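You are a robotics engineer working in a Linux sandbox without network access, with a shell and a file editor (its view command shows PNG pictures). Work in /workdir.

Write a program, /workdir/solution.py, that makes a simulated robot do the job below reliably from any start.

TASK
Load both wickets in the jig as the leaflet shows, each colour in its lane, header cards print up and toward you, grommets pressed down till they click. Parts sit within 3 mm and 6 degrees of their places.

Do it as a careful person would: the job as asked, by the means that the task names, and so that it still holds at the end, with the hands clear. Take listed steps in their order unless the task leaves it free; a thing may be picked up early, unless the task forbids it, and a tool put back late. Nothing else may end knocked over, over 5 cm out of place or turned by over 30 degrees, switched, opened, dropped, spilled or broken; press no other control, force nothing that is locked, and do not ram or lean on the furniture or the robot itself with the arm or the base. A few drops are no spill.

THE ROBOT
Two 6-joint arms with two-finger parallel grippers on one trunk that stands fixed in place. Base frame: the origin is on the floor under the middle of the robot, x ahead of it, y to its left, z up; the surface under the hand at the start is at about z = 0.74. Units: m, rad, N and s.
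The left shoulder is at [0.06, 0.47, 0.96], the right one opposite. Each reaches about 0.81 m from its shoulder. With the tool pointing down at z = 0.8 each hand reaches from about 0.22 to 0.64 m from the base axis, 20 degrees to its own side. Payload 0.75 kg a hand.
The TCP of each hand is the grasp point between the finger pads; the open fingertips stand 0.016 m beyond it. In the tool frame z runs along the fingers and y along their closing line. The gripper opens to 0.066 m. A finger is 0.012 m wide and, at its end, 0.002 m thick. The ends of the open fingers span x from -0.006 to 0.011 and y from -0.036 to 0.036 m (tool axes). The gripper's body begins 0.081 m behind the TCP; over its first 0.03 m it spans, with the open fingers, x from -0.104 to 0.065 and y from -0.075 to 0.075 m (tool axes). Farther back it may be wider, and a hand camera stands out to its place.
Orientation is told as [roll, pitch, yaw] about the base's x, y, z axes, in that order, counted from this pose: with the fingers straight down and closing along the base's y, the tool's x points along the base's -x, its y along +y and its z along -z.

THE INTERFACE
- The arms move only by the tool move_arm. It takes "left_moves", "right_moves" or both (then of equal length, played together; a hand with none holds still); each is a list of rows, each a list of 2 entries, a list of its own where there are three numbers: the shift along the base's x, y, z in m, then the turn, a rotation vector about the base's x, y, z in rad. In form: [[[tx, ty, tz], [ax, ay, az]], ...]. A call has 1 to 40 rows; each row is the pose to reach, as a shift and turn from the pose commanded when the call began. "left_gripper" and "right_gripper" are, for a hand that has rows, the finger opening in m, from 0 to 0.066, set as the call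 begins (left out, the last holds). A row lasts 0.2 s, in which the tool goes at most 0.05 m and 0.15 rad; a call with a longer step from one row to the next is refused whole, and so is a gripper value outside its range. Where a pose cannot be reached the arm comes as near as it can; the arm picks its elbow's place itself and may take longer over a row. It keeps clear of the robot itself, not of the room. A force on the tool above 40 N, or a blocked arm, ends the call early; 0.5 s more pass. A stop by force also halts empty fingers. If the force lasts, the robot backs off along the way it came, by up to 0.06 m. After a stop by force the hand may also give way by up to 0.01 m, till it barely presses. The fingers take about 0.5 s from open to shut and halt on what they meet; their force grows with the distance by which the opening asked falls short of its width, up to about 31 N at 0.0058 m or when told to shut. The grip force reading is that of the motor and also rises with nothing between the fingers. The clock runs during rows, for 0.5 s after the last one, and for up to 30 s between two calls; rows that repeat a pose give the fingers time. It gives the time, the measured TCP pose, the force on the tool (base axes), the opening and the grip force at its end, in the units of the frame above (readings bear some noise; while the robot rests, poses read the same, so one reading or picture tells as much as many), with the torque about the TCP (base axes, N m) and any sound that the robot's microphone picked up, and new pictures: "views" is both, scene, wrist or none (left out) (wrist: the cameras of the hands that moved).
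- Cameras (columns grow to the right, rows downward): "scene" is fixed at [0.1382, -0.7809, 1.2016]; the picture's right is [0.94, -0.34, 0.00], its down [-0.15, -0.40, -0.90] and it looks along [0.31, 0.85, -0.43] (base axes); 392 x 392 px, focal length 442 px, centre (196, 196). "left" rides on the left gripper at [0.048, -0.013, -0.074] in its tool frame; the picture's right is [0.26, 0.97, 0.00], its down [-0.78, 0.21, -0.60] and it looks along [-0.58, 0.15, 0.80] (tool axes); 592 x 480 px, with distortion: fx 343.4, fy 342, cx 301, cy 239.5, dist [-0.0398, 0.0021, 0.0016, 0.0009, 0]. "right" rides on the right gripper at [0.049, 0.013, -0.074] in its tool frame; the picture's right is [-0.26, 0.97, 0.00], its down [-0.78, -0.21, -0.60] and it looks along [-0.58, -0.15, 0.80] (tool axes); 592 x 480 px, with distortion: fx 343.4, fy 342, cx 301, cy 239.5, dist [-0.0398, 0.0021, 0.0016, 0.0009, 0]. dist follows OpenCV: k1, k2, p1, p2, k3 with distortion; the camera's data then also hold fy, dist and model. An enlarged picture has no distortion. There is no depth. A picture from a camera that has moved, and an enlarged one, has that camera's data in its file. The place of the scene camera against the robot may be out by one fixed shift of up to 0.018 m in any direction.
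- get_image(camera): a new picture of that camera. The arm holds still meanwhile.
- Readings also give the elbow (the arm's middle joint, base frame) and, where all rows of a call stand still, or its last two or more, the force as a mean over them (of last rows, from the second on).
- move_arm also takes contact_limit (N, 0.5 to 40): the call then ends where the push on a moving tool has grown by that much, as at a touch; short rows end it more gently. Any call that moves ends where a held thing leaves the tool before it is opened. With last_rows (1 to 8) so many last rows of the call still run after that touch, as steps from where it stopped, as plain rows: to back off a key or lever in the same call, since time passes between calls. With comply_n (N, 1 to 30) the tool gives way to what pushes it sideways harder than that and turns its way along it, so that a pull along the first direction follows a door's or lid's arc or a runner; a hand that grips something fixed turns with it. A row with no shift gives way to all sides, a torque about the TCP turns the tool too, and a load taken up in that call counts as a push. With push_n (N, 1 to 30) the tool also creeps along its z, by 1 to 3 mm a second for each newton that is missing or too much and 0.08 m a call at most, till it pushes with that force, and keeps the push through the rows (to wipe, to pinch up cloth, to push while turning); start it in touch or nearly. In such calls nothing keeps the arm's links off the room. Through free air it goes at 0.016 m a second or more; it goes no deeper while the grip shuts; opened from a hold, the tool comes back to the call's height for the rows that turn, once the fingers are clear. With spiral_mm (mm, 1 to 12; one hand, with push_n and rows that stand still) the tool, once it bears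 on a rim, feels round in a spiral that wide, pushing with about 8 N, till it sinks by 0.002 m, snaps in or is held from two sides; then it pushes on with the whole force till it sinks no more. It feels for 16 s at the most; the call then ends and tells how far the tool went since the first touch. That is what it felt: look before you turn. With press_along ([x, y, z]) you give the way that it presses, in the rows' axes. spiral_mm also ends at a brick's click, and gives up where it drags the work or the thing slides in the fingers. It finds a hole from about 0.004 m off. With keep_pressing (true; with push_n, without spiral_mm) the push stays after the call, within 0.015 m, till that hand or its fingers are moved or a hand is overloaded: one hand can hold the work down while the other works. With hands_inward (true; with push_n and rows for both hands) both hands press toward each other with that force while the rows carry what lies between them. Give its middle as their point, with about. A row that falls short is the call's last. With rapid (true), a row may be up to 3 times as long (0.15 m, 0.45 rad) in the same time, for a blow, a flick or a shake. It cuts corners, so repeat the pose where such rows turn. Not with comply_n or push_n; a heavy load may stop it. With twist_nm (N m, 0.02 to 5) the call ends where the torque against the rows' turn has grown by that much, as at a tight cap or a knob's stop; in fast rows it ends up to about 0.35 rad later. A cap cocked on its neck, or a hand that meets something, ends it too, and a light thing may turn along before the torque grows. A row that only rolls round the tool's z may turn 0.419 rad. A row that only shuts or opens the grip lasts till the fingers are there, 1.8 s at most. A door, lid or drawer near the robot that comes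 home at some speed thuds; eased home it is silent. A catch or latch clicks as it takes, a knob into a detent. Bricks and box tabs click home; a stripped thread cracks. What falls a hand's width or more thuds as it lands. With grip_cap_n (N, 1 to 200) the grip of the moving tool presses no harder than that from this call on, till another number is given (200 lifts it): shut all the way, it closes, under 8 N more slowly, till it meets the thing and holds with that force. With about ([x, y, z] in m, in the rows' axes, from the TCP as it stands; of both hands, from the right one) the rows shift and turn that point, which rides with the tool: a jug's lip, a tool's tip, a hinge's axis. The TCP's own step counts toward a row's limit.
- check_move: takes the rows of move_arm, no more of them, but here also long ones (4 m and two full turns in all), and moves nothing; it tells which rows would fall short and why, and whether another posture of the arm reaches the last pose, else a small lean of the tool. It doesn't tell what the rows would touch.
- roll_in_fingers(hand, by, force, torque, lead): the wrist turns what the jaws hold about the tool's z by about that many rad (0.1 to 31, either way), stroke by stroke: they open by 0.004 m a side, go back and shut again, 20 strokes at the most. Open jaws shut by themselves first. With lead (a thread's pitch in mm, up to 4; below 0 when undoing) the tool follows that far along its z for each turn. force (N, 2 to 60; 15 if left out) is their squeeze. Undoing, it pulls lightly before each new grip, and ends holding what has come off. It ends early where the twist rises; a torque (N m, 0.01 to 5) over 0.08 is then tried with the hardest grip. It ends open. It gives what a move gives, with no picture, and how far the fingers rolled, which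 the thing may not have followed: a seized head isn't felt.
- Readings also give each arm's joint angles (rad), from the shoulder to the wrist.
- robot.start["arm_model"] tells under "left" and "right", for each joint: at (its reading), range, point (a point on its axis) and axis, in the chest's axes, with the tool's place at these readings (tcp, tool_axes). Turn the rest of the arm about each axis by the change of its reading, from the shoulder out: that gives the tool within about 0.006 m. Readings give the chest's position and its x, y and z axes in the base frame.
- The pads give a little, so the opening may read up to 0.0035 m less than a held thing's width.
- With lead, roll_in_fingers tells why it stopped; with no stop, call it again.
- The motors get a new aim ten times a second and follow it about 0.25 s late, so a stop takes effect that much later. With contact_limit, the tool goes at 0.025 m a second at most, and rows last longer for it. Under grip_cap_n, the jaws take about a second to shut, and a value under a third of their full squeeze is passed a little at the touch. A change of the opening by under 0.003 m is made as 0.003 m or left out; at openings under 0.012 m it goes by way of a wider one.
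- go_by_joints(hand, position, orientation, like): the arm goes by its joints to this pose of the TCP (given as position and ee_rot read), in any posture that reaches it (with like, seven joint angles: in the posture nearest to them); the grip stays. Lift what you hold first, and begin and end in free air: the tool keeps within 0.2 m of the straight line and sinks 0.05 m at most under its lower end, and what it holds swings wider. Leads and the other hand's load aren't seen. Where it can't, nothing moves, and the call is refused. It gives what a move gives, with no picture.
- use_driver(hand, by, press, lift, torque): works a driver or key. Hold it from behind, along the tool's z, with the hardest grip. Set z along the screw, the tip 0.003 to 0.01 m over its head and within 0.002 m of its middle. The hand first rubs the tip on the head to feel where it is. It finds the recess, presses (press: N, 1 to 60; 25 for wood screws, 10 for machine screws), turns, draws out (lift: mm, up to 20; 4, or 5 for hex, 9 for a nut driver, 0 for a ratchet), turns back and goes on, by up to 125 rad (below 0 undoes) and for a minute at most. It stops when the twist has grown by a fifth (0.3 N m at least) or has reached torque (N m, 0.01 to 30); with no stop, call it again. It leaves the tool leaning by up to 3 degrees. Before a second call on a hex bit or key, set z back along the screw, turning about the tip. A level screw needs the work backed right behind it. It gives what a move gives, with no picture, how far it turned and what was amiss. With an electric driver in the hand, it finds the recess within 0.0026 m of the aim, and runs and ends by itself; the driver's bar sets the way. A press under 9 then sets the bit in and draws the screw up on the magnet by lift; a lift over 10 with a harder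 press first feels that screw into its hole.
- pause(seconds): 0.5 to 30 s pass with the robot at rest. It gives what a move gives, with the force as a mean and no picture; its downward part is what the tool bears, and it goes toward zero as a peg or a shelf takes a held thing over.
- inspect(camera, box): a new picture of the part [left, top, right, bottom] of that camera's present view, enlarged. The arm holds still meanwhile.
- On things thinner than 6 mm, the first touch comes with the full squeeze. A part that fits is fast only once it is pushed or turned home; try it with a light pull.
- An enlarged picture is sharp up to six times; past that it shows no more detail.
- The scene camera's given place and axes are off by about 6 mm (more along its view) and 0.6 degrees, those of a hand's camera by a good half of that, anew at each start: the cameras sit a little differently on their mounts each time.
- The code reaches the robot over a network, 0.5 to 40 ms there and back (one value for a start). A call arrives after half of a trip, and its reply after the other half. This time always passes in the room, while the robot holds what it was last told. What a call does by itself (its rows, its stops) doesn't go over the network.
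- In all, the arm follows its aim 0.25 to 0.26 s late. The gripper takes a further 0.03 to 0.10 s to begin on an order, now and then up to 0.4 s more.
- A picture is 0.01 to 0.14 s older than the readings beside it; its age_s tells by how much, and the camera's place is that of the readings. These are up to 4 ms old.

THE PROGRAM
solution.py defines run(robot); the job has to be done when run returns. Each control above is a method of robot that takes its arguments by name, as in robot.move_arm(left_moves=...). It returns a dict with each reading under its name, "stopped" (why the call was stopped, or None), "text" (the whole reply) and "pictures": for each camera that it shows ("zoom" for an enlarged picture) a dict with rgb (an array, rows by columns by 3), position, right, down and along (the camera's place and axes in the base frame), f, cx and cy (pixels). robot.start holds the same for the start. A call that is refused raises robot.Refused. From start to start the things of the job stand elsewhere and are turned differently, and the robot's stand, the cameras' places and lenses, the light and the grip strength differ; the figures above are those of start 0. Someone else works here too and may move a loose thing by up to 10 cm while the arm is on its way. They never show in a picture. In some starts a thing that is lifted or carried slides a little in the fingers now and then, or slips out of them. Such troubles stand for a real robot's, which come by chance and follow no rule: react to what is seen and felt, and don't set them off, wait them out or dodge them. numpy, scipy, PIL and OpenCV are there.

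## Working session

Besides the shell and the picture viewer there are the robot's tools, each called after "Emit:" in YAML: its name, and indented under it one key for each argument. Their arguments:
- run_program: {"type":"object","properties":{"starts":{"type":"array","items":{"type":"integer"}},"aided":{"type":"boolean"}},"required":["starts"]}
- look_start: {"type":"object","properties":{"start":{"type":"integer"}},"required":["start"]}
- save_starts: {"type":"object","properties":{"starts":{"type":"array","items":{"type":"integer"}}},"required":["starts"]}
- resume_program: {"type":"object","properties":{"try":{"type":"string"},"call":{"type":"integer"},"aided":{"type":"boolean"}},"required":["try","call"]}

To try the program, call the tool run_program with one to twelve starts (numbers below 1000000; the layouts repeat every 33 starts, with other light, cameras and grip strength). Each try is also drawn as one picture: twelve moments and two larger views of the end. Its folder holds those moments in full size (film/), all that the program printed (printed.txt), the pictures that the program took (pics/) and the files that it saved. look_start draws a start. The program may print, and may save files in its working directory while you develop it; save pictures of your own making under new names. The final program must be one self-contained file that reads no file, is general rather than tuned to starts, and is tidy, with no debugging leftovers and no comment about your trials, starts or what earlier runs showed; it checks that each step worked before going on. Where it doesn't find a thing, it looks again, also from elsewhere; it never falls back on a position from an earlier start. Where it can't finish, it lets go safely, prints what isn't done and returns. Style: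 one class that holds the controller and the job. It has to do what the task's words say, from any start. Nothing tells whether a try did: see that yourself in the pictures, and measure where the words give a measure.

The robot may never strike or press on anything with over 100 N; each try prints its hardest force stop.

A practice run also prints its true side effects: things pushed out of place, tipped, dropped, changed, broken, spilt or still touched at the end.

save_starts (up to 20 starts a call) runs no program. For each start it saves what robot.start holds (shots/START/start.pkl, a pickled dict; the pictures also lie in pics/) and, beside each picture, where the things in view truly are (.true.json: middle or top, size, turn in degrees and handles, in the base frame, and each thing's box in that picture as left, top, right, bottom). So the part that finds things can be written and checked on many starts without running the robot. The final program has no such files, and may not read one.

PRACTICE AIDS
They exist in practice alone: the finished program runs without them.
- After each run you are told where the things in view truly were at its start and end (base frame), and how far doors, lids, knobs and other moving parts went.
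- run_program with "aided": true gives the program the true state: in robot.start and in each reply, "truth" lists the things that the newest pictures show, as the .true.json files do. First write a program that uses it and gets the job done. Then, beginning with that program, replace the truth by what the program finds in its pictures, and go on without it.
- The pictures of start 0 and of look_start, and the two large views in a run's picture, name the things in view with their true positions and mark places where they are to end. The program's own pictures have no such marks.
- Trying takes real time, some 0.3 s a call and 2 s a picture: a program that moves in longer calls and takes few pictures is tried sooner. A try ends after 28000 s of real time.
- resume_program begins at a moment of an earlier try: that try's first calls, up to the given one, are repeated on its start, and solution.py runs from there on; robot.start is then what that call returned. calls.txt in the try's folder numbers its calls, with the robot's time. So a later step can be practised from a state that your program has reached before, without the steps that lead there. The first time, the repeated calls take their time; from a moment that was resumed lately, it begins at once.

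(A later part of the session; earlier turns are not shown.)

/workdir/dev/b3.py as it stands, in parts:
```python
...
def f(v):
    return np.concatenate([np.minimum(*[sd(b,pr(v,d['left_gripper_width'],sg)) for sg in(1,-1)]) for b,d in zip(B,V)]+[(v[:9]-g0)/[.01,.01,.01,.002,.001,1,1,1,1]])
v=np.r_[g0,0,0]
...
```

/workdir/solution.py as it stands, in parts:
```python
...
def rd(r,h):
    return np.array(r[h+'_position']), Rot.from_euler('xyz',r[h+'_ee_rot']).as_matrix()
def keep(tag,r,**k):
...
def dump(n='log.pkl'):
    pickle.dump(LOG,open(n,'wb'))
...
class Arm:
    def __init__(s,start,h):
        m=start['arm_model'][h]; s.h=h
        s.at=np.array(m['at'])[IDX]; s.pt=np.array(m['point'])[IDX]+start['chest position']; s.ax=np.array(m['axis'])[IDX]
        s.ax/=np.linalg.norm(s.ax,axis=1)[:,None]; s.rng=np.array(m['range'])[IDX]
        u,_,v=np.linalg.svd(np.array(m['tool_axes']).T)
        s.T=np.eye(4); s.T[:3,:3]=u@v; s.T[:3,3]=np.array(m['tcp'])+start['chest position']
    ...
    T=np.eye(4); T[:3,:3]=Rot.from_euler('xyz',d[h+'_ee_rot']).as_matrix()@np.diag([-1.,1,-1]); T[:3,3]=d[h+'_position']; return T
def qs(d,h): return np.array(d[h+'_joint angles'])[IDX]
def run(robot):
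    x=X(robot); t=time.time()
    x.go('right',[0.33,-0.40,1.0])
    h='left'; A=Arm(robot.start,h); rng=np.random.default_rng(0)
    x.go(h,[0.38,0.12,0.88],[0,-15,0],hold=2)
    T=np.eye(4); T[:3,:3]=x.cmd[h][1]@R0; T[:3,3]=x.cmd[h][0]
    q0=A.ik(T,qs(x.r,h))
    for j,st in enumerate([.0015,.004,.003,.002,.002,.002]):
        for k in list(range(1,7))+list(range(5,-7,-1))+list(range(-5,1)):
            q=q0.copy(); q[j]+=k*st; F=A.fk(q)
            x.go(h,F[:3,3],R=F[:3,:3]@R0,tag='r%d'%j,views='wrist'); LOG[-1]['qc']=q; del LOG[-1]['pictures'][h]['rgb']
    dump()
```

View /workdir/dev/t.png

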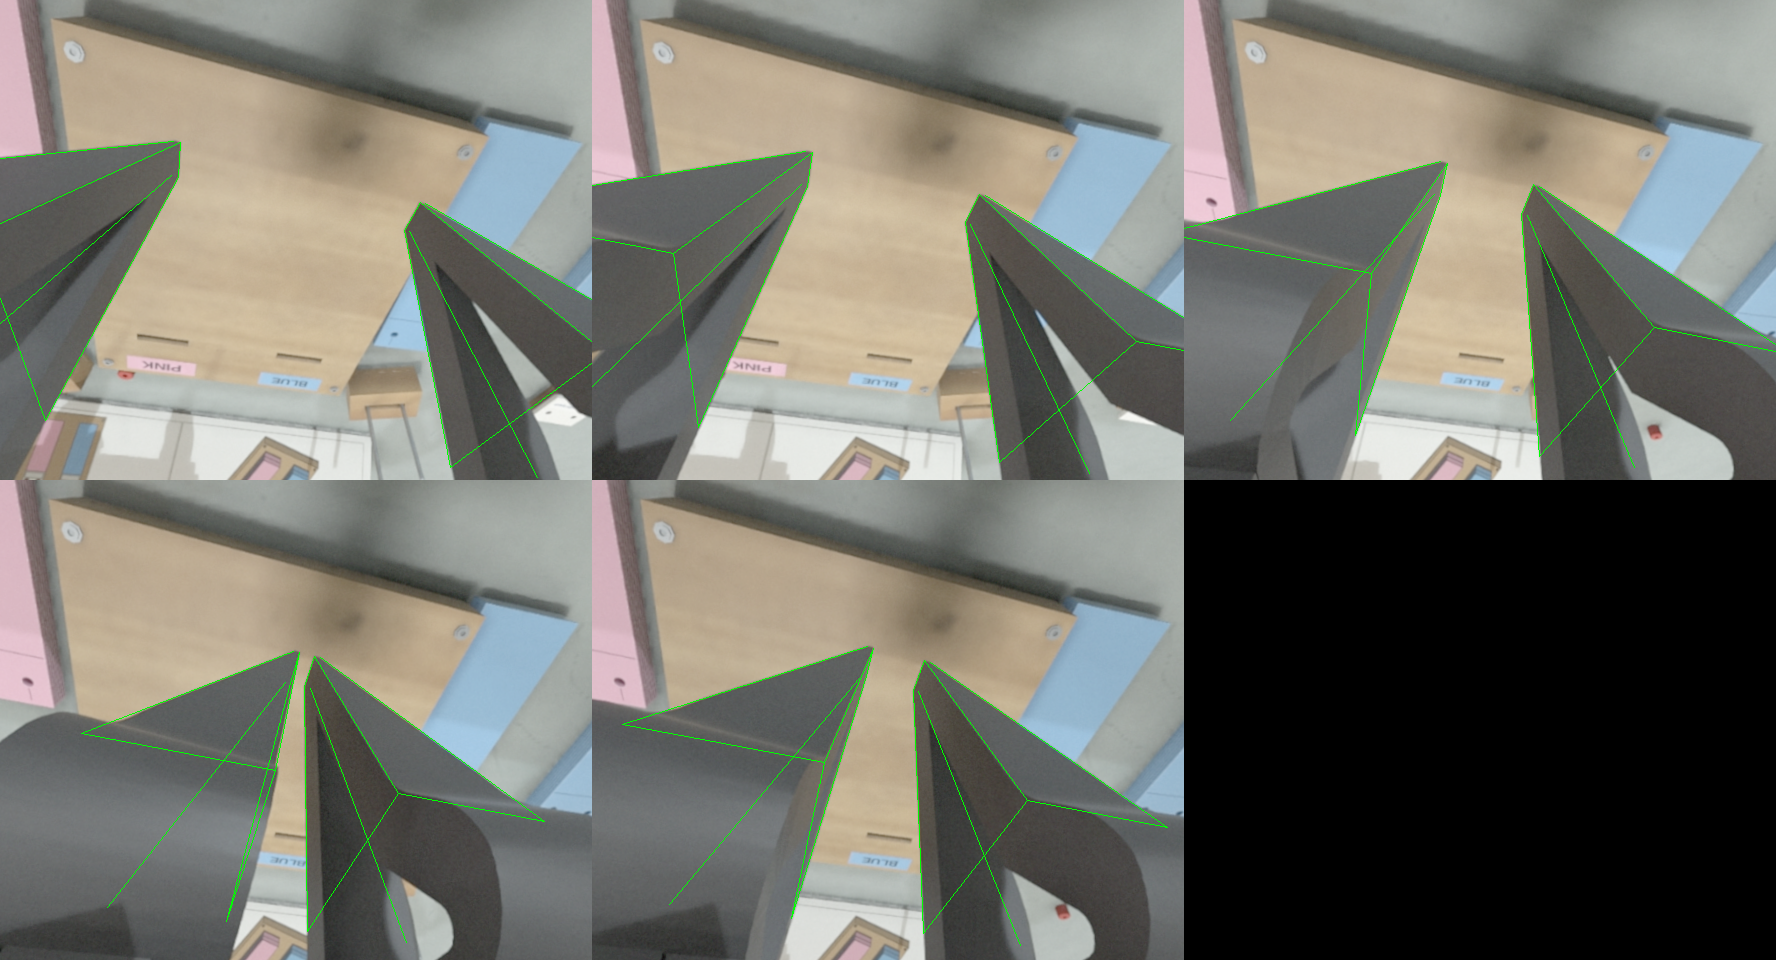

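```bash
cd /workdir
cat > dev/core.py <<'E'
"""Loads two wire wickets in the jig: wickets, backing cards, bag wads, header cards, grommets.

Each arm first calibrates itself against the jig with its hand camera. From then on all poses are
in the jig's frame: the origin lies on the table under the middle between the two slots, x points
away from the robot and z up. Things are found by colour, measured by fitting their edges, and
measured again in the fingers before they are set in.
"""
from itertools import product
from types import SimpleNamespace as Record

import cv2
import numpy as np
from scipy.optimize import least_squares
from scipy.spatial.transform import Rotation

SIDES = ("left", "right")

# ---- The robot (m, rad) ----
UPPER_ARM, FOREARM, HAND = (0.05955, 0.0, 0.3), 0.3, 0.1998
PLAY = np.array([1.5, 10.0, 5.5, 3.0, 3.3, 3.0]) * 1e-3  # how far each joint trails its command
DOWN = np.diag([-1.0, 1.0, -1.0, 1.0])  # the tool pointing down and facing along x
TIP = np.array([0.0038, 0.0, 0.0151])  # midway between the fingertips, in the tool frame
OPEN = 0.066
# A finger's cross-sections from the tip up: z, x range, and y range beyond half the opening.
FINGER = np.array([[0.0151, -0.0011, 0.0088, 0.0, 0.0017],
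                   [-0.0399, -0.0216, 0.0195, 0.0058, 0.0267],
                   [-0.0520, -0.0270, 0.0290, 0.0065, 0.0280],
                   [-0.0810, -0.0270, 0.0270, 0.0080, 0.0280]])

# ---- The things of the job (m); a flat part's origin lies under the middle between its holes ----
TABLE_Z, JIG_TOP, LANE_Y, LEG_Y, SLOT_DEPTH = 0.74, 0.026, 0.052, 0.016, 0.021
LEG_RADIUS, HOLE_RADIUS, BORE_RADIUS = 0.002, 0.003, 0.00225
LEAFLET_SLOPE = np.radians(63)
BOXES = {
    "jig": ((-0.195, -0.100, 0), (0.045, 0.100, JIG_TOP)),
    "leaflet": ((0, -0.210, 0), (0.200, 0.210, 0.265)),
    "holder": ((-0.022, -0.032, 0), (0.022, 0.032, 0.026)),
    "rest": ((-0.130, -0.018, 0), (0.130, 0.018, 0.014)),
    "wicket": ((-0.002, -0.018, 0), (0.002, 0.018, 0.082)),
    "backing": ((-0.170, -0.028, 0), (0.016, 0.028, 0.004)),
    "blue": ((-0.170, -0.028, 0), (0.016, 0.028, 0.014)),
    "pink": ((-0.170, -0.028, 0), (0.016, 0.028, 0.014)),
    "header": ((-0.026, -0.028, 0), (0.016, 0.028, 0.004)),
    "grommet": ((-0.007, -0.007, 0), (0.007, 0.007, 0.012)),
}
BOXES = {kind: np.array(box, float) for kind, box in BOXES.items()}
FLAT = ("backing", "blue", "pink", "header")
LABEL = np.array([[0.024, -0.026, JIG_TOP], [0.041, 0.026, JIG_TOP]])  # about a lane's middle
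SLOT = np.array([[-0.003, -0.0185, JIG_TOP], [0.003, 0.0185, JIG_TOP]])
# Colours against the table's: log red/green, log blue/green, least log brightness.
COLOURS = {"jig": (0.25, -0.30, -0.9), "holder": (0.30, -0.28, -0.9), "rest": (0.28, -0.23, -0.9),
           "backing": (0.33, -0.38, -0.9), "blue": (-0.31, 0.28, -0.7), "pink": (0.35, 0.15, -0.6),
           "header": (0.07, 0.02, 0.15), "leaflet": (0.07, 0.02, 0.05), "grommet": (0.92, -0.03, -1.9)}


def frame(shift=(0, 0, 0), turn=(0, 0, 0)):
    """Pose matrices from shifts and rotation vectors."""
    shift, turn = np.broadcast_arrays(np.asarray(shift, float), np.asarray(turn, float))
    pose = np.zeros(shift.shape[:-1] + (4, 4))
    rotation = Rotation.from_rotvec(np.array(turn).reshape(-1, 3)).as_matrix()
    pose[..., :3, :3] = rotation.reshape(shift.shape + (3,))
    pose[..., :3, 3] = shift
    pose[..., 3, 3] = 1
    return pose


def spin(axis, angle):
    """Pose matrices that turn about one coordinate axis."""
    pose = np.tile(np.eye(4), np.shape(angle) + (1, 1))
    i, j = (axis + 1) % 3, (axis + 2) % 3
    pose[..., i, i] = pose[..., j, j] = np.cos(angle)
    pose[..., j, i] = np.sin(angle)
    pose[..., i, j] = -pose[..., j, i]
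    return pose


def twist(pose):
    """Shifts and rotation vectors of pose matrices, six numbers each."""
    turn = Rotation.from_matrix(pose[..., :3, :3].reshape(-1, 3, 3)).as_rotvec()
    return np.concatenate([pose[..., :3, 3], turn.reshape(pose.shape[:-2] + (3,))], -1)


def inverse(pose):
    result = np.array(pose)
    result[..., :3, :3] = np.swapaxes(pose[..., :3, :3], -1, -2)
    result[..., :3, 3] = -np.einsum("...ij,...j->...i", result[..., :3, :3], pose[..., :3, 3])
    return result


def apply(pose, points):
    """Carries one point, or a list of points, by one pose or by many."""
    points = np.asarray(points, pose.dtype)
    if points.ndim == 1:
        return pose[..., :3, :3] @ points + pose[..., :3, 3]
    return points @ np.swapaxes(pose[..., :3, :3], -1, -2) + pose[..., None, :3, 3]


def length(vectors):
    return np.linalg.norm(vectors, axis=-1)


def heading(pose):
    return np.arctan2(pose[..., 1, 0], pose[..., 0, 0])


def wrap(angle):
    return (angle + np.pi) % (2 * np.pi) - np.pi


def grid(*axes):
    """All combinations of the given values, one per row."""
    return np.stack(np.meshgrid(*axes, indexing="ij"), -1).reshape(-1, len(axes))


def corners(box):
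    return grid(*np.transpose(box))


def planes(points):
    """The six outward planes of a block whose eight corners are ordered as by corners()."""
    block, result = points.reshape(2, 2, 2, 3), []
    for axis, end in product(range(3), range(2)):
        face = block.take(end, axis).reshape(4, 3)
        normal = np.cross(face[3] - face[0], face[2] - face[1])
        normal *= np.sign(normal @ (face.mean(0) - points.mean(0))) / length(normal)
        result.append(np.append(normal, -(face @ normal).max()))
    return np.array(result)


def body(kind):
    """The corners of a thing's hull."""
    points = corners(BOXES[kind])
    if kind == "leaflet":
        points[:4, 0] = points[:4, 2] / np.tan(LEAFLET_SLOPE)
    return points


def finger_blocks(opening):
    """The corners of the blocks that make up both fingers, in the tool frame."""
    return np.array([[(cut[1 + i], side * (opening / 2 + cut[3 + j]), cut[0])
                      for i, j, cut in product(range(2), range(2), FINGER[n:n + 2])]
                     for n, side in product(range(len(FINGER) - 1), (1, -1))])


def hidden(eye, points, solids):
    """Which points lie behind any of the solids, as seen from the eye."""
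    if not len(solids):
        return np.zeros(len(points), bool)
    height = solids[..., :3] @ eye + solids[..., 3]
    rate = np.einsum("spk,nk->nsp", solids[..., :3], points - eye)
    crossing = -height / np.where(abs(rate) < 1e-12, 1e-12, rate)
    enter = np.where(rate < 0, crossing, 0).max(-1)
    leave = np.where(rate >= 0, crossing, 0.99).min(-1)
    return (enter < leave).any(-1)


def ring(centre, radius, count=16):
    """A level circle as a list of short segments."""
    angle = np.linspace(0, 2 * np.pi, count + 1)
    points = np.add(centre, 1.013 * radius * np.stack([np.cos(angle), np.sin(angle), 0 * angle], -1))
    return list(zip(points, points[1:]))


def rod_sides(start, end, radius, eye):
    """The two outlines of a cylinder as seen from the eye."""
    start, end = np.array(start, float), np.array(end, float)
    across = np.cross(end - start, eye - start)
    across *= radius / length(across)
    return [(start + across, end + across), (start - across, end - across)]


def box_edges(box, eye):
    """The edges of a box that the eye can see; a box without height gives its four sides."""
    facing = np.array([eye < box[0], eye > box[1]])
    edges = []
    for axis, i, j in product(range(3), range(2), range(2)):
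        u, v = (axis + 1) % 3, (axis + 2) % 3
        if box[1, axis] > box[0, axis] and (facing[i, u] or facing[j, v]):
            edge = box.copy()
            edge[:, u], edge[:, v] = box[i, u], box[j, v]
            edges.append(edge)
    return list(np.unique(edges, axis=0)) if edges else []


def outline(kind, eye):
    """The segments that a thing shows to the eye, in the thing's frame."""
    if kind == "fingers":
        return [block[[a, b]] for block in finger_blocks(OPEN)[:2] for a, b in ((0, 1), (0, 4), (6, 7))]
    if kind == "leaflet":
        return [body(kind)[[a, b]] for a, b in ((0, 1), (0, 2), (2, 3))]
    top = BOXES[kind][1, 2]
    if kind == "wicket":
        legs = [((0, y, 0.004), (0, y, top - LEG_RADIUS)) for y in (LEG_Y, -LEG_Y)]
        edges = rod_sides((0, -0.013, LEG_RADIUS), (0, 0.013, LEG_RADIUS), LEG_RADIUS, eye)
        for foot, head in legs:
            sides = rod_sides(foot, head, LEG_RADIUS, eye)
            across = sides[0][1] - head
            up = np.cross(eye - head, across) / length(eye - head)
            arc = [head + np.cos(a) * across + np.sin(a) * up * np.sign(up[2]) for a in np.linspace(0, np.pi, 7)]
            edges += sides + list(zip(arc, arc[1:]))
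        return edges
    if kind == "grommet":
        radius = BOXES[kind][1, 0]
        near = [edge for edge in ring((0, 0, 0), radius, 24) if edge[0][:2] @ eye[:2] > 0]
        return (near + ring((0, 0, top), radius, 24) + ring((0, 0, top), BORE_RADIUS, 12)
                + rod_sides((0, 0, 0), (0, 0, top), radius, eye))
    edges = box_edges(BOXES[kind], eye)
    if kind in FLAT:
        edges += ring((0, LEG_Y, top), HOLE_RADIUS) + ring((0, -LEG_Y, top), HOLE_RADIUS)
    if kind == "jig":
        for y in (LANE_Y, -LANE_Y):
            edges += box_edges(LABEL + (0, y, 0), eye)
            far = -np.sign(eye[0]) * SLOT[1, 0]  # a slot's far side shows two edges, so it is left out
            edges += [edge for edge in box_edges(SLOT + (0, y, 0), eye) if not (edge[:, 0] == far).all()]
    return edges


def project(view, points):
    """Pixels of points that are given in the camera's frame."""
    return points[..., :2] / np.maximum(points[..., 2:], 1e-3) * view.focal + view.centre


def sample(image, pixels):
    """Interpolated values of an image; zero outside it."""
    flat = np.ascontiguousarray(pixels, np.float32).reshape(-1, pixels.shape[-2], 2)
    return cv2.remap(image, flat, None, cv2.INTER_LINEAR).reshape(pixels.shape[:-1] + image.shape[2:])


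class Unfinished(Exception):
    """The job can't be carried on."""


class WicketLoader:
    """The controller and the job."""

    def __init__(self, robot):
        self.robot = robot
        self.random = np.random.default_rng(0)
        self.arms = [self.describe_arm(side, robot.start) for side in SIDES]
        self.things = []
        self.read(robot.start)

    # ---------------------------------------------------------------- kinematics

    @staticmethod
    def describe_arm(side, start):
        """What is known of an arm before its calibration."""
        model, picture = start["arm_model"][side], start["pictures"][side]
        joints = [0, 1, 3, 4, 5, 6]
        mirror = -1 if side == "left" else 1
        tool = frame(start[side + "_position"], Rotation.from_euler("xyz", start[side + "_ee_rot"]).as_rotvec())
        axes = Rotation.from_matrix(np.transpose([picture[key] for key in ("right", "down", "along")]))
        mount = inverse(tool @ DOWN) @ frame(picture["position"], axes.as_rotvec())
        centre = np.array([picture["cx"], picture["cy"]]) - 0.5
        lens = np.array([[picture["f"], 0, centre[0]], [0, picture["fy"], centre[1]], [0, 0, 1]])
        ideal = np.array([[picture["f"], 0, centre[0]], [0, picture["f"], centre[1]], [0, 0, 1]])
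        rectify = cv2.initUndistortRectifyMap(lens, np.array(picture["dist"], float), None, ideal,
                                              picture["rgb"].shape[1::-1], cv2.CV_32FC1)
        return Record(side=side, outward=-mirror, joints=joints, signs=np.array([mirror, 1, 1, mirror, 1, mirror]),
                      limits=np.array(model["range"])[joints],
                      shoulder=np.add(model["point"][1], start["chest position"]),
                      base=frame((0, 0, -TABLE_Z)), offsets=np.zeros(6), mount=mount, given_mount=mount,
                      focal=picture["f"], centre=centre, rectify=rectify, table_colour=None,
                      bias=np.zeros(6), play=PLAY.copy(), command=None, held=None, sightings=[])

    @staticmethod
    def links(arm, q):
        """The frames of the six joints and of the tool in the base frame."""
        steps = [arm.shoulder, (0, 0, 0), UPPER_ARM, (0, 0, FOREARM), (0, 0, 0), (0, 0, 0)]
        pose, result = np.eye(4), []
        for joint, (step, axis) in enumerate(zip(steps, (2, 1, 1, 2, 1, 2))):
            turn = spin(axis, q[..., joint])
            turn[..., :3, 3] = step
            pose = pose @ turn
            result.append(pose)
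        return result + [pose @ frame((0, 0, HAND))]

    def tool(self, arm, q=None):
        """The tool's true pose at these joint readings, or at the present ones."""
        return arm.base @ self.links(arm, (arm.q if q is None else q) + arm.offsets)[-1]

    @staticmethod
    def joints_for(arm, poses):
        """Joint readings that give these true tool poses, and the room (rad) left to the arm's limits."""
        poses = inverse(arm.base) @ poses
        x, y, z = np.moveaxis(poses[..., :3, 3] - HAND * poses[..., :3, 2] - arm.shoulder, -1, 0)
        upper, crank = length(UPPER_ARM), np.arctan2(UPPER_ARM[0], UPPER_ARM[2])
        cosine = (x * x + y * y + z * z - upper ** 2 - FOREARM ** 2) / (2 * upper * FOREARM)
        bend = np.arccos(np.clip(cosine, -1, np.cos(0.2)))
        swing = np.arctan2(y, x)
        lift = np.arctan2(np.hypot(x, y), z) - np.arctan2(FOREARM * np.sin(bend), upper + FOREARM * np.cos(bend))
        wrist = spin(1, -lift - bend) @ spin(2, -swing) @ poses
        q = np.stack([swing, lift - crank, bend + crank, np.arctan2(wrist[..., 1, 2], wrist[..., 0, 2]),
                      np.arccos(np.clip(wrist[..., 2, 2], -1, 1)), np.arctan2(wrist[..., 2, 1], -wrist[..., 2, 0])], -1)
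        q = q - arm.offsets
        room = np.minimum(q - arm.limits[:, 0], arm.limits[:, 1] - q).min(-1)
        room = np.minimum.reduce([room, np.cos(0.2) - cosine + 0.02, q[..., 4] - 0.25, 1.9 - abs(q[..., 3])])
        return np.clip(q, arm.limits[:, 0] + 0.02, arm.limits[:, 1] - 0.02), room - 0.02

    def read(self, reply):
        """Takes over the readings of a reply; the joint and tool readings are weighed together."""
        self.reply = reply
        weights = np.repeat([1 / 0.00013, 1 / 0.0006], 3)
        for arm in self.arms:
            q = np.array(reply[arm.side + "_joint angles"])[arm.joints] * arm.signs
            *links, tool = self.links(arm, q)
            axes = np.array([link[:3, axis] for link, axis in zip(links, (2, 1, 1, 2, 1, 2))])
            levers = tool[:3, 3] - np.array([link[:3, 3] for link in links])
            jacobian = np.vstack([np.cross(axes, levers).T, axes.T]) * weights[:, None]
            turn = Rotation.from_euler("xyz", reply[arm.side + "_ee_rot"]).as_matrix() @ (DOWN @ inverse(tool))[:3, :3]
            error = np.append(reply[arm.side + "_position"] - tool[:3, 3], Rotation.from_matrix(turn).as_rotvec())
            arm.q = q + np.linalg.solve(jacobian.T @ jacobian + np.eye(6) / 0.0006 ** 2, jacobian.T @ (error * weights))
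            arm.opening = reply[arm.side + "_gripper_width"]
        return reply

    # ---------------------------------------------------------------- motion

    def anchor(self, arm):
        """Makes the commanded pose known by commanding the present one outright."""
        pose = self.links(arm, arm.q + arm.bias)[-1]
        self.read(self.robot.go_by_joints(
            hand=arm.side, position=pose[:3, 3].tolist(),
            orientation=Rotation.from_matrix((pose @ DOWN)[:3, :3]).as_euler("xyz").tolist(),
            like=list(self.reply[arm.side + "_joint angles"])))
        arm.command = arm.q + arm.bias
        arm.command = self.joints_for(Record(**{**vars(arm), "base": np.eye(4), "offsets": 0}), pose)[0]

    def follow(self, arm, waypoints, stride=0.04, opening=None, **options):
        """Commands the joint waypoints in turn, at most stride m a row. False if the move was stopped."""
        rows, last = [], arm.command
        for waypoint in waypoints:
            poses = self.links(arm, np.linspace(last, waypoint, 9))[-1]
            steps = twist(inverse(poses[:-1]) @ poses[1:])
            count = 8 * max(length(steps[:, :3]).max() / stride, length(steps[:, 3:]).max() / (3.2 * stride))
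            rows += list(np.linspace(last, waypoint, max(1, int(np.ceil(count))) + 1)[1:])
            last = waypoint
        if opening is not None:
            options[arm.side + "_gripper"] = float(opening)
        while rows:
            start = self.links(arm, arm.command)[-1]
            poses = self.links(arm, np.array(rows[:40]))[-1]
            turns = twist(poses @ inverse(start))[:, 3:]
            count = int(np.argmax(np.append(length(turns) > 2.6, True)))
            moves = [[(pose[:3, 3] - start[:3, 3]).tolist(), turn.tolist()] for pose, turn in zip(poses, turns[:count])]
            self.read(self.robot.move_arm(**{arm.side + "_moves": moves}, **options))
            arm.command, rows = rows[count - 1], rows[count:]
            if self.reply["stopped"]:
                arm.command = arm.q + arm.bias
                return False
        return True

    # ---------------------------------------------------------------- collisions

    def solids(self, without=()):
        """The planes of all known things but the given ones."""
        result = [planes(apply(thing.pose, body(thing.kind))) for thing in self.things
                  if not any(thing is other for other in without)]
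        return np.array(result).reshape(-1, 6, 4)

    @staticmethod
    def hand_spheres(opening):
        """Spheres (x, y, z, radius) that cover the gripper, in the tool frame."""
        spheres = []
        for rise in (0.001, 0.004, 0.009, 0.015, 0.023, 0.033, 0.046, 0.062, 0.080):
            z = TIP[2] - rise
            front, rear, inner, outer = (np.interp(-z, -FINGER[:, 0], column) for column in FINGER[:, 1:].T)
            radius = (outer - inner) / 2
            for x, side in product(np.linspace(front + radius, rear - radius, 3), (1, -1)):
                spheres.append((x, side * (opening / 2 + inner + radius), z, radius))
        spheres += [(x, y, -0.096, 0.017) for x, y in grid((-0.014, 0.014), np.linspace(-0.061, 0.061, 7))]
        spheres += [(0.054, y, -0.083, 0.012) for y in (-0.015, 0, 0.015)] + [(0.035, 0, -0.09, 0.01)]
        spheres += [(x, y, -0.118, 0.021) for x, y in grid((-0.085, -0.06), (-0.008, 0.008))]
        spheres += [(0, 0, z, 0.038) for z in (-0.135, -0.17, -0.205)]
        return np.array(spheres)

    @staticmethod
    def part_spheres(kind, pose):
        """Spheres that cover a part at this pose."""
        low, high = BOXES[kind]
        radius = (high - low).min() / 2
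        spots = [np.linspace(a + radius, b - radius, 1 + int(np.ceil((b - a - 2 * radius) / 0.012 - 1e-6)))
                 for a, b in zip(low, high)]
        centres = apply(pose, grid(*spots))
        return np.column_stack([centres, np.full(len(centres), radius)])

    @staticmethod
    def clearance(poses, spheres, solids, floor=0.0):
        """The least gap between the spheres, carried by each pose, and the solids or the floor."""
        centres = apply(poses.astype(np.float32), spheres[:, :3])
        gap = centres[..., 2] - floor
        bounds = corners([centres.reshape(-1, 3).min(0), centres.reshape(-1, 3).max(0)])
        for solid in solids.astype(np.float32):
            if (bounds @ solid[:, :3].T + solid[:, 3]).min(0).max() < 0.07:
                gap = np.minimum(gap, np.maximum.reduce([centres @ plane[:3] + plane[3] for plane in solid]))
        return (gap - spheres[:, 3]).min(-1)

    def travel(self, arm, goal, opening=None):
        """Goes through free air to these joint readings, rising as far as the way needs."""
        spheres = self.hand_spheres(max(arm.opening, opening or 0))
        if arm.held:
            spheres = np.vstack([spheres, self.part_spheres(arm.held.kind, arm.grip)])
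        solids = self.solids(without=[arm.held])
        ends = self.tool(arm, np.array([arm.q, goal]))
        best = None
        for height in (0, 0.06, 0.09, 0.12, 0.15, 0.18, 0.22, 0.26):
            raised = frame(np.outer(np.maximum(height - ends[:, 2, 3], 0), (0, 0, 1))) @ ends
            high = [q if np.allclose(pose, end) else self.joints_for(arm, pose)[0]
                    for q, pose, end in zip((arm.q, goal), raised, ends)]
            gap = self.clearance(self.tool(arm, np.linspace(*high, 40)), spheres, solids).min()
            if best is None or gap > best[0] + 0.002:
                best = gap, high
            if gap > 0.025:
                break
        route = [arm.q, *best[1], goal]
        route = [q for last, q in zip(route, route[1:]) if abs(q - last).max() > 1e-6] + [goal]
        return self.follow(arm, [q + arm.bias for q in route], 0.025 if arm.held else 0.045, opening)

    def park(self, arm):
        """Takes an arm out of the way, high on its own side."""
        pose = arm.base @ frame((0.27, arm.outward * 0.52, TABLE_Z + 0.26)) @ DOWN
        goal = self.joints_for(arm, pose)[0]
        if abs(goal - arm.q).max() > 0.15:
            self.travel(arm, goal)

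    def take_turn(self, arm):
        """Parks the other arm, so that this one has the table to itself."""
        for other in self.arms:
            if other is not arm:
                self.park(other)

    # ---------------------------------------------------------------- pictures

    def look(self, arm):
        """A rectified picture from the hand's camera, with what is needed to measure in it."""
        picture = self.read(self.robot.get_image(camera=arm.side))["pictures"][arm.side]
        image = cv2.remap(picture["rgb"].astype(np.float32), *arm.rectify, cv2.INTER_CUBIC, borderMode=cv2.BORDER_REPLICATE)
        view = Record(arm=arm, q=arm.q, opening=arm.opening, image=cv2.GaussianBlur(image, (0, 0), 0.7),
                      focal=arm.focal, centre=arm.centre, camera=self.tool(arm) @ arm.mount)
        self.mask_fingers(view)
        return view

    @staticmethod
    def mask_fingers(view):
        """Notes which pixels of a view show the room, not the fingers."""
        rows, columns = view.image.shape[:2]
        pixels = grid(np.arange(1.5, rows, 4), np.arange(1.5, columns, 4))[:, ::-1]
        rays = np.column_stack([(pixels - view.centre) / view.focal, np.ones(len(pixels))])
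        fingers = np.array([planes(block) for block in finger_blocks(view.opening)])
        covered = hidden(view.arm.mount[:3, 3], apply(view.arm.mount, rays), fingers)
        free = cv2.resize(1 - covered.reshape(rows // 4, -1).astype(np.float32), (columns, rows))
        view.free = cv2.erode(np.float32(free > 0.5), np.ones((9, 9)), borderValue=0)

    def learn_table_colour(self, view):
        """Takes the commonest near-grey colour on the table as the camera's white balance."""
        arm = view.arm
        spots = apply(arm.base, grid(np.arange(0.22, 0.6, 0.004), np.arange(-0.4, 0.5, 0.004), [TABLE_Z]))
        pixels = project(view, apply(inverse(view.camera), spots))
        shades = np.log(sample(view.image, pixels[None])[0][sample(view.free, pixels[None])[0] > 0.9] + 4)
        tints = shades[:, [0, 2]] - shades[:, 1:2]
        counts, reds, blues = np.histogram2d(*tints.T, np.arange(-0.2, 0.14, 0.01))
        red, blue = np.unravel_index(cv2.GaussianBlur(counts, (0, 0), 1.5).argmax(), counts.shape)
        common = length(tints - (reds[red] + 0.005, blues[blue] + 0.005)) < 0.035
        arm.table_colour = np.percentile(shades[common], 60, axis=0).astype(np.float32)

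    @staticmethod
    def likeness(view, kind):
        """How well each pixel has the thing's colour, from -1 to 1; 0 where the fingers are."""
        red, green, blue = cv2.split(np.log(np.maximum(view.image, 0) + 4) - view.arm.table_colour)
        want_red, want_blue, darkest = COLOURS[kind]
        red, blue, strength = red - green, blue - green, float(np.hypot(want_red, want_blue))
        along, across = (red * want_red + blue * want_blue) / strength, (red * want_blue - blue * want_red) / strength
        pale = 0.55 * strength if strength > 0.15 else 0.03  # glare and shadow wash a colour out
        miss = np.maximum(pale - along, 0) + np.maximum(along - 1.3 * strength - 0.03, 0)
        miss = (miss / 0.06) ** 2 + (across / (0.05 + 0.12 * strength)) ** 2 + (np.minimum(green - darkest, 0) / 0.12) ** 2
        return (2 * np.exp(-miss / 2) - 1) * view.free

    @staticmethod
    def edge_field(view, free):
        """Per pixel, the direction of any edge as a doubled-angle vector of length up to 1."""
        dx, dy = (cv2.Sobel(view.image, cv2.CV_32F, *order, scale=1 / 8) for order in ((1, 0), (0, 1)))
        xx, yy, xy = ((a * b) @ np.ones(3, np.float32) for a, b in ((dx, dx), (dy, dy), (dx, dy)))
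        return np.dstack([xx - yy, 2 * xy]) * (free / (xx + yy + 60))[..., None]

    # ---------------------------------------------------------------- measuring

    @staticmethod
    def visible_edges(view, kind, pose, solids, spacing):
        """Points on a thing's visible edges, about spacing pixels apart, and the edges' directions."""
        eye = view.camera[:3, 3]
        local_eye = apply(inverse(pose), eye)
        points, directions = [np.zeros((0, 3))], [np.zeros((0, 3))]
        for start, end in outline(kind, local_eye):
            span, distance = length(end - start), length((start + end) / 2 - local_eye)
            count = max(1, int(span / distance * view.focal / spacing))
            points.append(start + np.outer((np.arange(count) + 0.5) / count, end - start))
            directions.append(np.tile((end - start) / span, (count, 1)))
        points, directions = np.vstack(points), np.vstack(directions)
        seen = ~hidden(eye, apply(pose, points), solids)
        return points[seen], directions[seen]

    def locate(self, kind, guess, views, spread, pivot=None, without=()):
        """Fits a thing's edges to the views.

        spread holds the six standard deviations of the guess along and about the pivot's axes.
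        The result tells the pose, the share of visible edge points that met an edge (support),
        their number, the share of the top that has the right colour, and the fit's information.
        """
        pivot = guess @ frame(BOXES[kind].mean(0)) if pivot is None else pivot
        spread, seat = np.asarray(spread, float), inverse(pivot) @ guess
        solids = self.solids(without) if kind != "fingers" else np.zeros((0, 6, 4))
        clues = [self.clues(view, kind, guess, solids) for view in views]
        shifts = self.random.normal(size=(1500, 6)) * spread
        shifts[0] = 0
        for blur, scatter in ((6, 0.3), (3, 0.12), (2, 0.05), (1.2, 0)):
            poses = pivot @ frame(shifts[:, :3], shifts[:, 3:]) @ seat
            score = sum(self.agreement(clue, poses, blur) for clue in clues)
            score = score / max(score.max(), 1e-6) - 0.004 * ((shifts / spread) ** 2).sum(1)
            best = shifts[np.argsort(-score)[:40]]
            shifts = np.repeat(best, 20, 0)
            shifts += self.random.normal(size=shifts.shape) * spread * scatter * (np.arange(len(shifts)) % 20 > 0)[:, None]
        fits = [self.refine(kind, clues, pivot, seat, shift, spread, solids) for shift in (best[0], best[12], np.zeros(6))]
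        return max(fits, key=lambda fit: fit.support * fit.count)

    def clues(self, view, kind, pose, solids):
        """What one view offers for finding a thing near this pose."""
        free = view.free if kind != "fingers" else cv2.erode(np.ones_like(view.free), np.ones((9, 9)), borderValue=0)
        points, directions = self.visible_edges(view, kind, pose, solids, 12)
        clue = Record(view=view, free=free, field=self.edge_field(view, free), points=points, directions=directions,
                      colour=None)
        if kind in COLOURS and kind != "leaflet" and view.arm.table_colour is not None:
            low, high = BOXES[kind]
            inset = np.linspace(0.2, 0.8, 4) if kind == "grommet" else np.linspace(0.06, 0.94, 6)
            face = low + grid(inset, inset, [1]) * (high - low)
            clue.face = face[~hidden(view.camera[:3, 3], apply(pose, face), solids)]
            clue.colour = self.likeness(view, kind) if len(clue.face) else None
        return clue

    @staticmethod
    def agreement(clue, poses, blur):
        """How well a view's edges and colours agree with each of the poses."""
        if not len(clue.points):
            return np.zeros(len(poses))
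        poses = (inverse(clue.view.camera) @ poses).astype(np.float32)
        pixels = project(clue.view, apply(poses, clue.points))
        du, dv = np.moveaxis(project(clue.view, apply(poses, clue.points + 0.001 * clue.directions)) - pixels, -1, 0)
        field = sample(cv2.GaussianBlur(clue.field, (0, 0), blur), pixels)
        score = ((field[..., 0] * (dv * dv - du * du) - field[..., 1] * 2 * du * dv) / (du * du + dv * dv + 1e-9)).sum(1)
        score *= 1 + blur / 2
        if clue.colour is not None:
            colour = sample(cv2.GaussianBlur(clue.colour, (0, 0), blur / 2), project(clue.view, apply(poses, clue.face)))
            score += 0.4 * len(clue.points) * colour.mean(1)
        return score

    def refine(self, kind, clues, pivot, seat, shift, spread, solids):
        """Draws a pose onto the nearest edges by robust least squares."""
        pose = pivot @ frame(shift[:3], shift[3:]) @ seat
        edges = [self.visible_edges(clue.view, kind, pose, solids, 5) for clue in clues]
        for reach in (5, 3, 2, 2):
            moved = pivot @ frame(shift[:3], shift[3:])
            found = [self.edge_offsets(clue, moved @ seat, *edge, moved[:3, 3], reach) for clue, edge in zip(clues, edges)]
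            slopes, offsets, weights = (np.concatenate(column) for column in zip(*found))
            slopes = (slopes.reshape(-1, 2, 3) @ pivot[:3, :3]).reshape(-1, 6)
            step = np.zeros(6)
            for _ in range(5):
                weighted = slopes.T * weights / (1 + ((slopes @ step - offsets) / (0.25 * reach)) ** 2)
                step = np.linalg.solve(weighted @ slopes + np.diag(spread ** -2), weighted @ offsets - shift / spread ** 2)
            shift = shift + step
        pose = pivot @ frame(shift[:3], shift[3:]) @ seat
        colours = [sample(clue.colour, project(clue.view, apply(inverse(clue.view.camera) @ pose, clue.face))[None])[0]
                   for clue in clues if clue.colour is not None]
        colours = np.concatenate(colours + [[]])
        met = (weights > 0) & (abs(slopes @ step - offsets) < 1)
        return Record(pose=pose, support=met.sum() / max(len(met), 1), count=len(met), pivot=moved,
                      colour=(colours > 0).sum() / max((colours != 0).sum(), 1), information=weighted @ slopes)

    @staticmethod
    def edge_offsets(clue, pose, points, directions, centre, reach):
        """For edge points in view: how their pixels move with the pose, and the way to the picture's edge."""
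        view = clue.view
        local = apply(inverse(view.camera) @ pose, points)
        pixels = project(view, local)
        along = project(view, apply(inverse(view.camera) @ pose, points + 1e-4 * directions)) - pixels
        normals = along[:, ::-1] * (1, -1) / (length(along)[:, None] + 1e-12)
        steps = np.arange(-reach - 1, reach + 1.1, 0.5)
        lines = pixels[:, None] + normals[:, None] * steps[:, None]
        seen = (local[:, 2] > 0.02) & (sample(clue.free, lines).min(1) > 0.5) if len(points) else []
        if not np.any(seen):
            return np.zeros((0, 6)), np.zeros(0), np.zeros(0)
        profile = sample(view.image, lines[seen])
        strength = length(profile[:, 2:] - profile[:, :-2])
        before, at, after = strength[:, :-2], strength[:, 1:-1], strength[:, 2:]
        peaks = at * (at >= before) * (at > after) * np.exp(-0.5 * (steps[2:-2] / reach) ** 2)
        best = np.arange(len(peaks)), peaks.argmax(1)
        bend = np.minimum(before[best] - 2 * at[best] + after[best], -1e-6)
        offsets = steps[2:-2][best[1]] + np.clip(0.25 * (before[best] - after[best]) / bend, -0.5, 0.5)
        weights = np.clip((at[best] - 4) / 12, 0, 1) * (peaks[best] > 0)
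        local, normals = local[seen], normals[seen]
        slope = np.column_stack([normals, -(normals * local[:, :2]).sum(1) / local[:, 2]]) * view.focal / local[:, 2:]
        slope = slope @ view.camera[:3, :3].T
        return np.hstack([slope, np.cross(apply(pose, points[seen]) - centre, slope)]), offsets, weights

    def candidates(self, kind, views, area, height, most, without=()):
        """Level poses, best first, at which a thing's colour and size show in the area (low and high x, y)."""
        box, cell = BOXES[kind], 0.002 if kind == "grommet" else 0.003
        xs, ys = (np.arange(low, high, cell) for low, high in np.transpose(area))
        spots = grid(xs, ys, [height + box[1, 2]])
        solids = self.solids(without)
        total, seen = np.zeros((2, len(xs), len(ys)), np.float32)
        coarse = grid(xs[::3], ys[::3], [height + box[1, 2]])
        for view in views:
            local = apply(inverse(view.camera), spots)
            pixels = project(view, local).reshape(len(xs), len(ys), 2)
            clear = np.float32(~hidden(view.camera[:3, 3], coarse, solids)).reshape(len(xs[::3]), -1)
            weight = cv2.resize(clear, (len(ys), len(xs))) * ((0.35 / length(local)) ** 3).reshape(total.shape)
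            total += weight * sample(self.likeness(view, kind), pixels)
            seen += weight * sample(view.free, pixels)
        evidence = total / (seen + 0.05)
        half, rim = (box[1, :2] - box[0, :2]) / 2, 0.007
        size = int(np.ceil((length(half) + rim) / cell))
        offsets = grid(np.arange(-size, size + 1) * cell, np.arange(-size, size + 1) * cell, [0])
        best, turn = np.full((2,) + total.shape, -9.0)
        for angle in [0] if kind == "grommet" else np.radians(np.arange(-90, 90, 4)):
            outside = (abs(apply(spin(2, -angle), offsets)[:, :2]) - half).max(1).reshape(2 * size + 1, -1)
            inner, outer = outside < 0, (outside > 0.001) & (outside < rim)
            kernel = np.float32(0.6 * inner / inner.sum() - 0.4 * outer / outer.sum())
            score = cv2.filter2D(evidence, -1, kernel, borderType=cv2.BORDER_CONSTANT)
            turn[score > best], best = angle, np.maximum(best, score)
        poses, spots = [], spots.reshape(total.shape + (3,))
        while len(poses) < most and best.max() > 0.2:
            peak = np.unravel_index(best.argmax(), best.shape)
            pose = frame(spots[peak], (0, 0, turn[peak]))
            poses.append(pose @ frame(-np.append(box[:, :2].mean(0), box[1, 2])))
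            best[(abs((spots - spots[peak]) @ pose[:3, :2]) < 1.5 * half).all(-1)] = -9
        return poses

    # ---------------------------------------------------------------- calibration

    def viewpoint(self, arm, target, distance, yaw, lean):
        """Joint readings that aim the camera at a point, with the hand as near to this yaw and lean as can be."""
        yaws, leans = grid(np.radians(np.arange(-180, 180, 10)), np.radians(np.arange(-50, 51, 5))).T
        aimed = frame(-apply(arm.mount, (0, -0.05 * distance, distance)))
        poses = frame(target) @ spin(2, yaws) @ spin(1, -leans) @ DOWN @ aimed
        q, room = self.joints_for(arm, poses)
        usable = np.flatnonzero((room > 0.02) & (poses[:, 2, 3] > 0.11))
        if len(usable):
            usable = usable[self.clearance(poses[usable], self.hand_spheres(OPEN), self.solids()) > 0.025]
        if not len(usable):
            return None
        return q[usable[np.argmin((wrap(yaws - yaw) ** 2 + (3 * (leans - lean)) ** 2)[usable])]]

    def look_at(self, arm, target, distance, yaw, lean):
        """A view of a point, or None where the arm can't get one."""
        for farther in (0, 0.05, 0.1, 0.2):
            q = self.viewpoint(arm, target, distance + farther, yaw, lean)
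            if q is not None:
                self.take_turn(arm)
                self.travel(arm, q, None if arm.held else OPEN)
                return self.look(arm)
        return None

    def note_sighting(self, view, kind, fit):
        """Keeps the camera pose that a fit to the jig or the fingers implies, and calibrates anew."""
        seen = inverse(view.camera) @ fit.pivot
        lever = np.eye(6)
        lever[:3, 3:] = np.cross(np.eye(3), -inverse(seen)[:3, 3])
        floor = lever @ np.diag(np.repeat([0.0002, 0.0005], 3) ** 2) @ lever.T
        doubt = np.linalg.inv(fit.information + np.eye(6)) + floor
        view.arm.sightings.append(Record(q=view.q, of_jig=kind == "jig", seen=seen, seat=inverse(fit.pose) @ fit.pivot,
                                         weight=np.linalg.cholesky(np.linalg.inv(doubt)).T))
        self.calibrate(view.arm)
        view.camera = self.tool(view.arm, view.q) @ view.arm.mount
        self.mask_fingers(view)

    def calibrate(self, arm):
        """Fits the arm's place, its joint offsets and its camera's mount to all its sightings."""
        q, of_jig, seen, seat, weight = (np.array([getattr(sighting, key) for sighting in arm.sightings])
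                                         for key in ("q", "of_jig", "seen", "seat", "weight"))
        doubts = np.array([1, 1, 0.005, 0.002, 0.002, 1] + [0.025] * 6 + [0.004] * 3 + [0.01] * 3)
        expected = np.append(twist(arm.base) * (1, 1, 0, 0, 0, 1) - (0, 0, TABLE_Z, 0, 0, 0), np.zeros(12))

        def adopt(values):
            arm.base, arm.offsets = frame(values[:3], values[3:6]), values[6:12]
            arm.mount = arm.given_mount @ frame(values[12:15], values[15:])

        def residuals(values):
            adopt(values)
            cameras = np.where(of_jig[:, None, None], self.tool(arm, q), np.eye(4)) @ arm.mount
            errors = np.einsum("nij,nj->ni", weight, twist(inverse(cameras @ seen) @ seat))
            errors /= (1 + (errors ** 2).sum(1, keepdims=True) / 36) ** 0.25
            return np.append(errors, (values - expected) / doubts)

        start = np.concatenate([twist(arm.base), arm.offsets, twist(inverse(arm.given_mount) @ arm.mount)])
        adopt(least_squares(residuals, start, x_scale=1e-3, max_nfev=30).x)

    def find_jig(self, arm):
        """Looks for the jig with an arm that isn't calibrated yet, and ties the arm to the jig's frame."""
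        for x, y, yaw in ((0.44, 0.04, 0), (0.42, 0.14, 0.3), (0.42, -0.08, -0.3), (0.50, 0.04, -0.6 * arm.outward)):
            view = self.look_at(arm, apply(arm.base, (x, y, TABLE_Z)), 0.40, yaw, -0.3)
            self.learn_table_colour(view)
            if not arm.sightings:
                tool = self.tool(arm, view.q)
                fit = self.locate("fingers", tool, [view], [0.003] * 3 + [0.008] * 3, tool @ frame(TIP))
                if fit.support < 0.6:
                    continue
                self.note_sighting(view, "fingers", fit)
            area = apply(arm.base, [(0.15, -0.4, 0), (0.75, 0.45, 0)])[:, :2]
            for guess in self.candidates("jig", [view], area, 0, 1):
                if abs(heading(guess)) > np.pi / 4:
                    continue
                fit = self.locate("jig", guess, [view], (0.008, 0.008, 0.01, 0.03, 0.03, 0.04))
                if fit.support > 0.55 and fit.count > 120:
                    arm.base = frame(*np.split(twist(inverse(fit.pose) @ arm.base), 2))
                    view.camera, fit.pivot, fit.pose = inverse(fit.pose) @ view.camera, inverse(fit.pose) @ fit.pivot, np.eye(4)
                    self.note_sighting(view, "jig", fit)
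                    return view
        raise Unfinished("the jig wasn't found")

    def sight_jig(self, view, doubt):
        """Adds a view's sight of the jig to the calibration; doubt is how far (m) it may be from its place."""
        jig = [thing for thing in self.things if thing.kind == "jig"]
        fit = self.locate("jig", np.eye(4), [view], np.array([1, 1, 0.7, 2, 2, 3]) * doubt, without=jig)
        if fit.support > 0.6 and fit.count > 60:
            self.note_sighting(view, "jig", fit)
            return True
        return False

    def prepare_arm(self, arm):
        """Calibrates an arm on views of the jig from many sides. Returns the views."""
        views, sighted = [self.find_jig(arm)], 1
        for x, y, distance, yaw, lean in ((-0.06, 0, 0.30, -30, -10), (-0.04, 0, 0.26, -70, 0), (-0.03, 0.03, 0.24, -20, 20),
                                          (-0.02, 0.02, 0.22, 25, 0), (-0.06, 0.03, 0.27, 70, -15), (-0.05, 0, 0.26, 140, -35),
                                          (-0.01, -0.02, 0.22, -50, 25), (0, 0.04, 0.21, 0, -5),
                                          (-0.05, 0, 0.32, 10, 10), (-0.05, 0, 0.30, -50, -20), (-0.05, 0.05, 0.28, 45, -20)):
            view = self.look_at(arm, (x, y * arm.outward, JIG_TOP), distance, np.radians(yaw) * arm.outward, np.radians(lean))
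            if view and self.sight_jig(view, 0.008 if sighted < 4 else 0.003):
                views.append(view)
                sighted += 1
            if sighted == 9:
                break
        if sighted < 6:
            raise Unfinished(f"the {arm.side} arm couldn't be calibrated")
        for view in views:
            view.camera = self.tool(arm, view.q) @ arm.mount
        return views

    def overview(self, arm, turn=0.0):
        """Views of this arm's half of the table."""
        spots = ((0.33, 0.04), (0.56, 0.04), (0.57, 0.24), (0.33, 0.26), (0.33, 0.47), (0.54, 0.44))
        views = [self.look_at(arm, apply(arm.base, (x, y * arm.outward + 0.03, TABLE_Z)), 0.38, turn, -0.35) for x, y in spots]
        return [view for view in views if view]
E
cat > dev/harness.py <<'E'


# ======================= DEV HARNESS =======================
import pickle, time, traceback, sys
np.set_printoptions(precision=4, suppress=True, linewidth=200)
class Tap:
    """logs all calls; pictures are stored in the run's pics folder anyway"""
    def __init__(s, robot):
        s._r = robot; s.start = robot.start; s.Refused = robot.Refused; s.log = [('start', {}, s.strip(robot.start))]
    def strip(s, r):
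        d = dict(r); d['pictures'] = {k: {a: b for a, b in p.items() if a != 'rgb'} for k, p in r.get('pictures', {}).items()}
        return d
    def __getattr__(s, name):
        f = getattr(s._r, name)
        def g(**k):
            try: r = f(**k)
            except s.Refused as e:
                s.log.append((name, k, {'refused': str(e)})); print('REFUSED', name, e); raise
            s.log.append((name, k, s.strip(r)))
            if r.get('stopped'): print('  [%d] STOPPED' % (len(s.log) - 1), r['stopped'])
            return r
        return g
def draw(view, kind, pose, solids=np.zeros((0, 6, 4)), im=None, col=(0, 255, 0)):
    if im is None: im = np.ascontiguousarray(np.clip(view.image * (0.6 + 0.4 * view.free[..., None]), 0, 255).astype('u1'))
    P, D = WicketLoader.visible_edges(view, kind, pose, solids, 5)
    for u in project(view, apply(inverse(view.camera) @ pose, P)):
        if abs(u).max() < 2000: cv2.circle(im, (int(u[0] + .5), int(u[1] + .5)), 0, col, -1)
    return im
class Dev(WicketLoader):
    verbose = True
    fits = None
    def n(s): return len(s.robot.log) - 1
    def look(s, arm):
        v = super().look(arm); v.n = s.n(); return v
    def locate(s, kind, guess, views, spread, *a, **k):
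        t = time.time(); f = super().locate(kind, guess, views, spread, *a, **k)
        if s.fits is None: s.fits = []
        s.fits.append(dict(kind=kind, guess=guess, pose=f.pose, support=f.support, views=[(v.n, v.arm.side, v.camera.copy(), v.focal, v.centre) for v in views]))
        if s.verbose:
            d = twist(inverse(guess) @ f.pose)
            print('  [%d] fit#%d %s v%d sup %.2f n %d col %.2f d %s %s (%.1fs)' % (s.n(), len(s.fits) - 1, kind, len(views), f.support, f.count, f.colour, (d[:3] * 1e3).round(1), np.degrees(d[3:]).round(1), time.time() - t))
        return f
def run(robot):
    tap = Tap(robot); job = Dev(tap); t = time.time()
    try: experiment(job)
    except Exception: print(traceback.format_exc())
    print('calls', len(tap.log), 'real %.0f s' % (time.time() - t), 'robot %.0f s' % job.reply['time_s'])
    if not getattr(robot, 'offline', False):
        pickle.dump(dict(log=tap.log, fits=job.fits, extra=getattr(job, 'extra', None)), open('log.pkl', 'wb'))
    return job
E
cat > dev/build.py <<'E'
import sys
s=open('/workdir/dev/core.py').read()
if len(sys.argv)>1: s+=open('/workdir/dev/harness.py').read()+open(f'/workdir/dev/{sys.argv[1]}.py').read()
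compile(s,'solution.py','exec'); open('/workdir/solution.py','w').write(s); print('built',len(s.splitlines()),'lines')
E
cat > dev/e1.py <<'E'
def experiment(job):
    for arm in job.arms:
        q=arm.q.copy(); job.anchor(arm); print(arm.side,'anchor moved',(arm.q-q)*1e3,(arm.command-q)*1e3, job.reply['text'][:0])
    job.extra={'views':[]}
    for arm in job.arms:
        views=job.prepare_arm(arm)
        if not job.things: job.things.append(Record(kind='jig',pose=np.eye(4)))
        print(arm.side,'base',twist(inverse(arm.base)),'offsets',arm.offsets,'mount',twist(inverse(arm.given_mount)@arm.mount),'table',np.exp(arm.table_colour))
        for s in arm.sightings:
            e=twist(inverse((job.tool(arm,s.q) if s.of_jig else np.eye(4))@arm.mount@s.seen)@s.seat); print('   ',(e*1e3).round(2),round(length(s.weight@e),1))
        views+=job.overview(arm)
        job.extra['views']+=[(v.n,arm.side,v.q,v.opening) for v in views]
        job.look(arm)
    job.extra['arms']=[{k:v for k,v in vars(a).items() if k!='rectify'} for a in job.arms]
E
python dev/build.py e1
```

```text
built 814 lines
```

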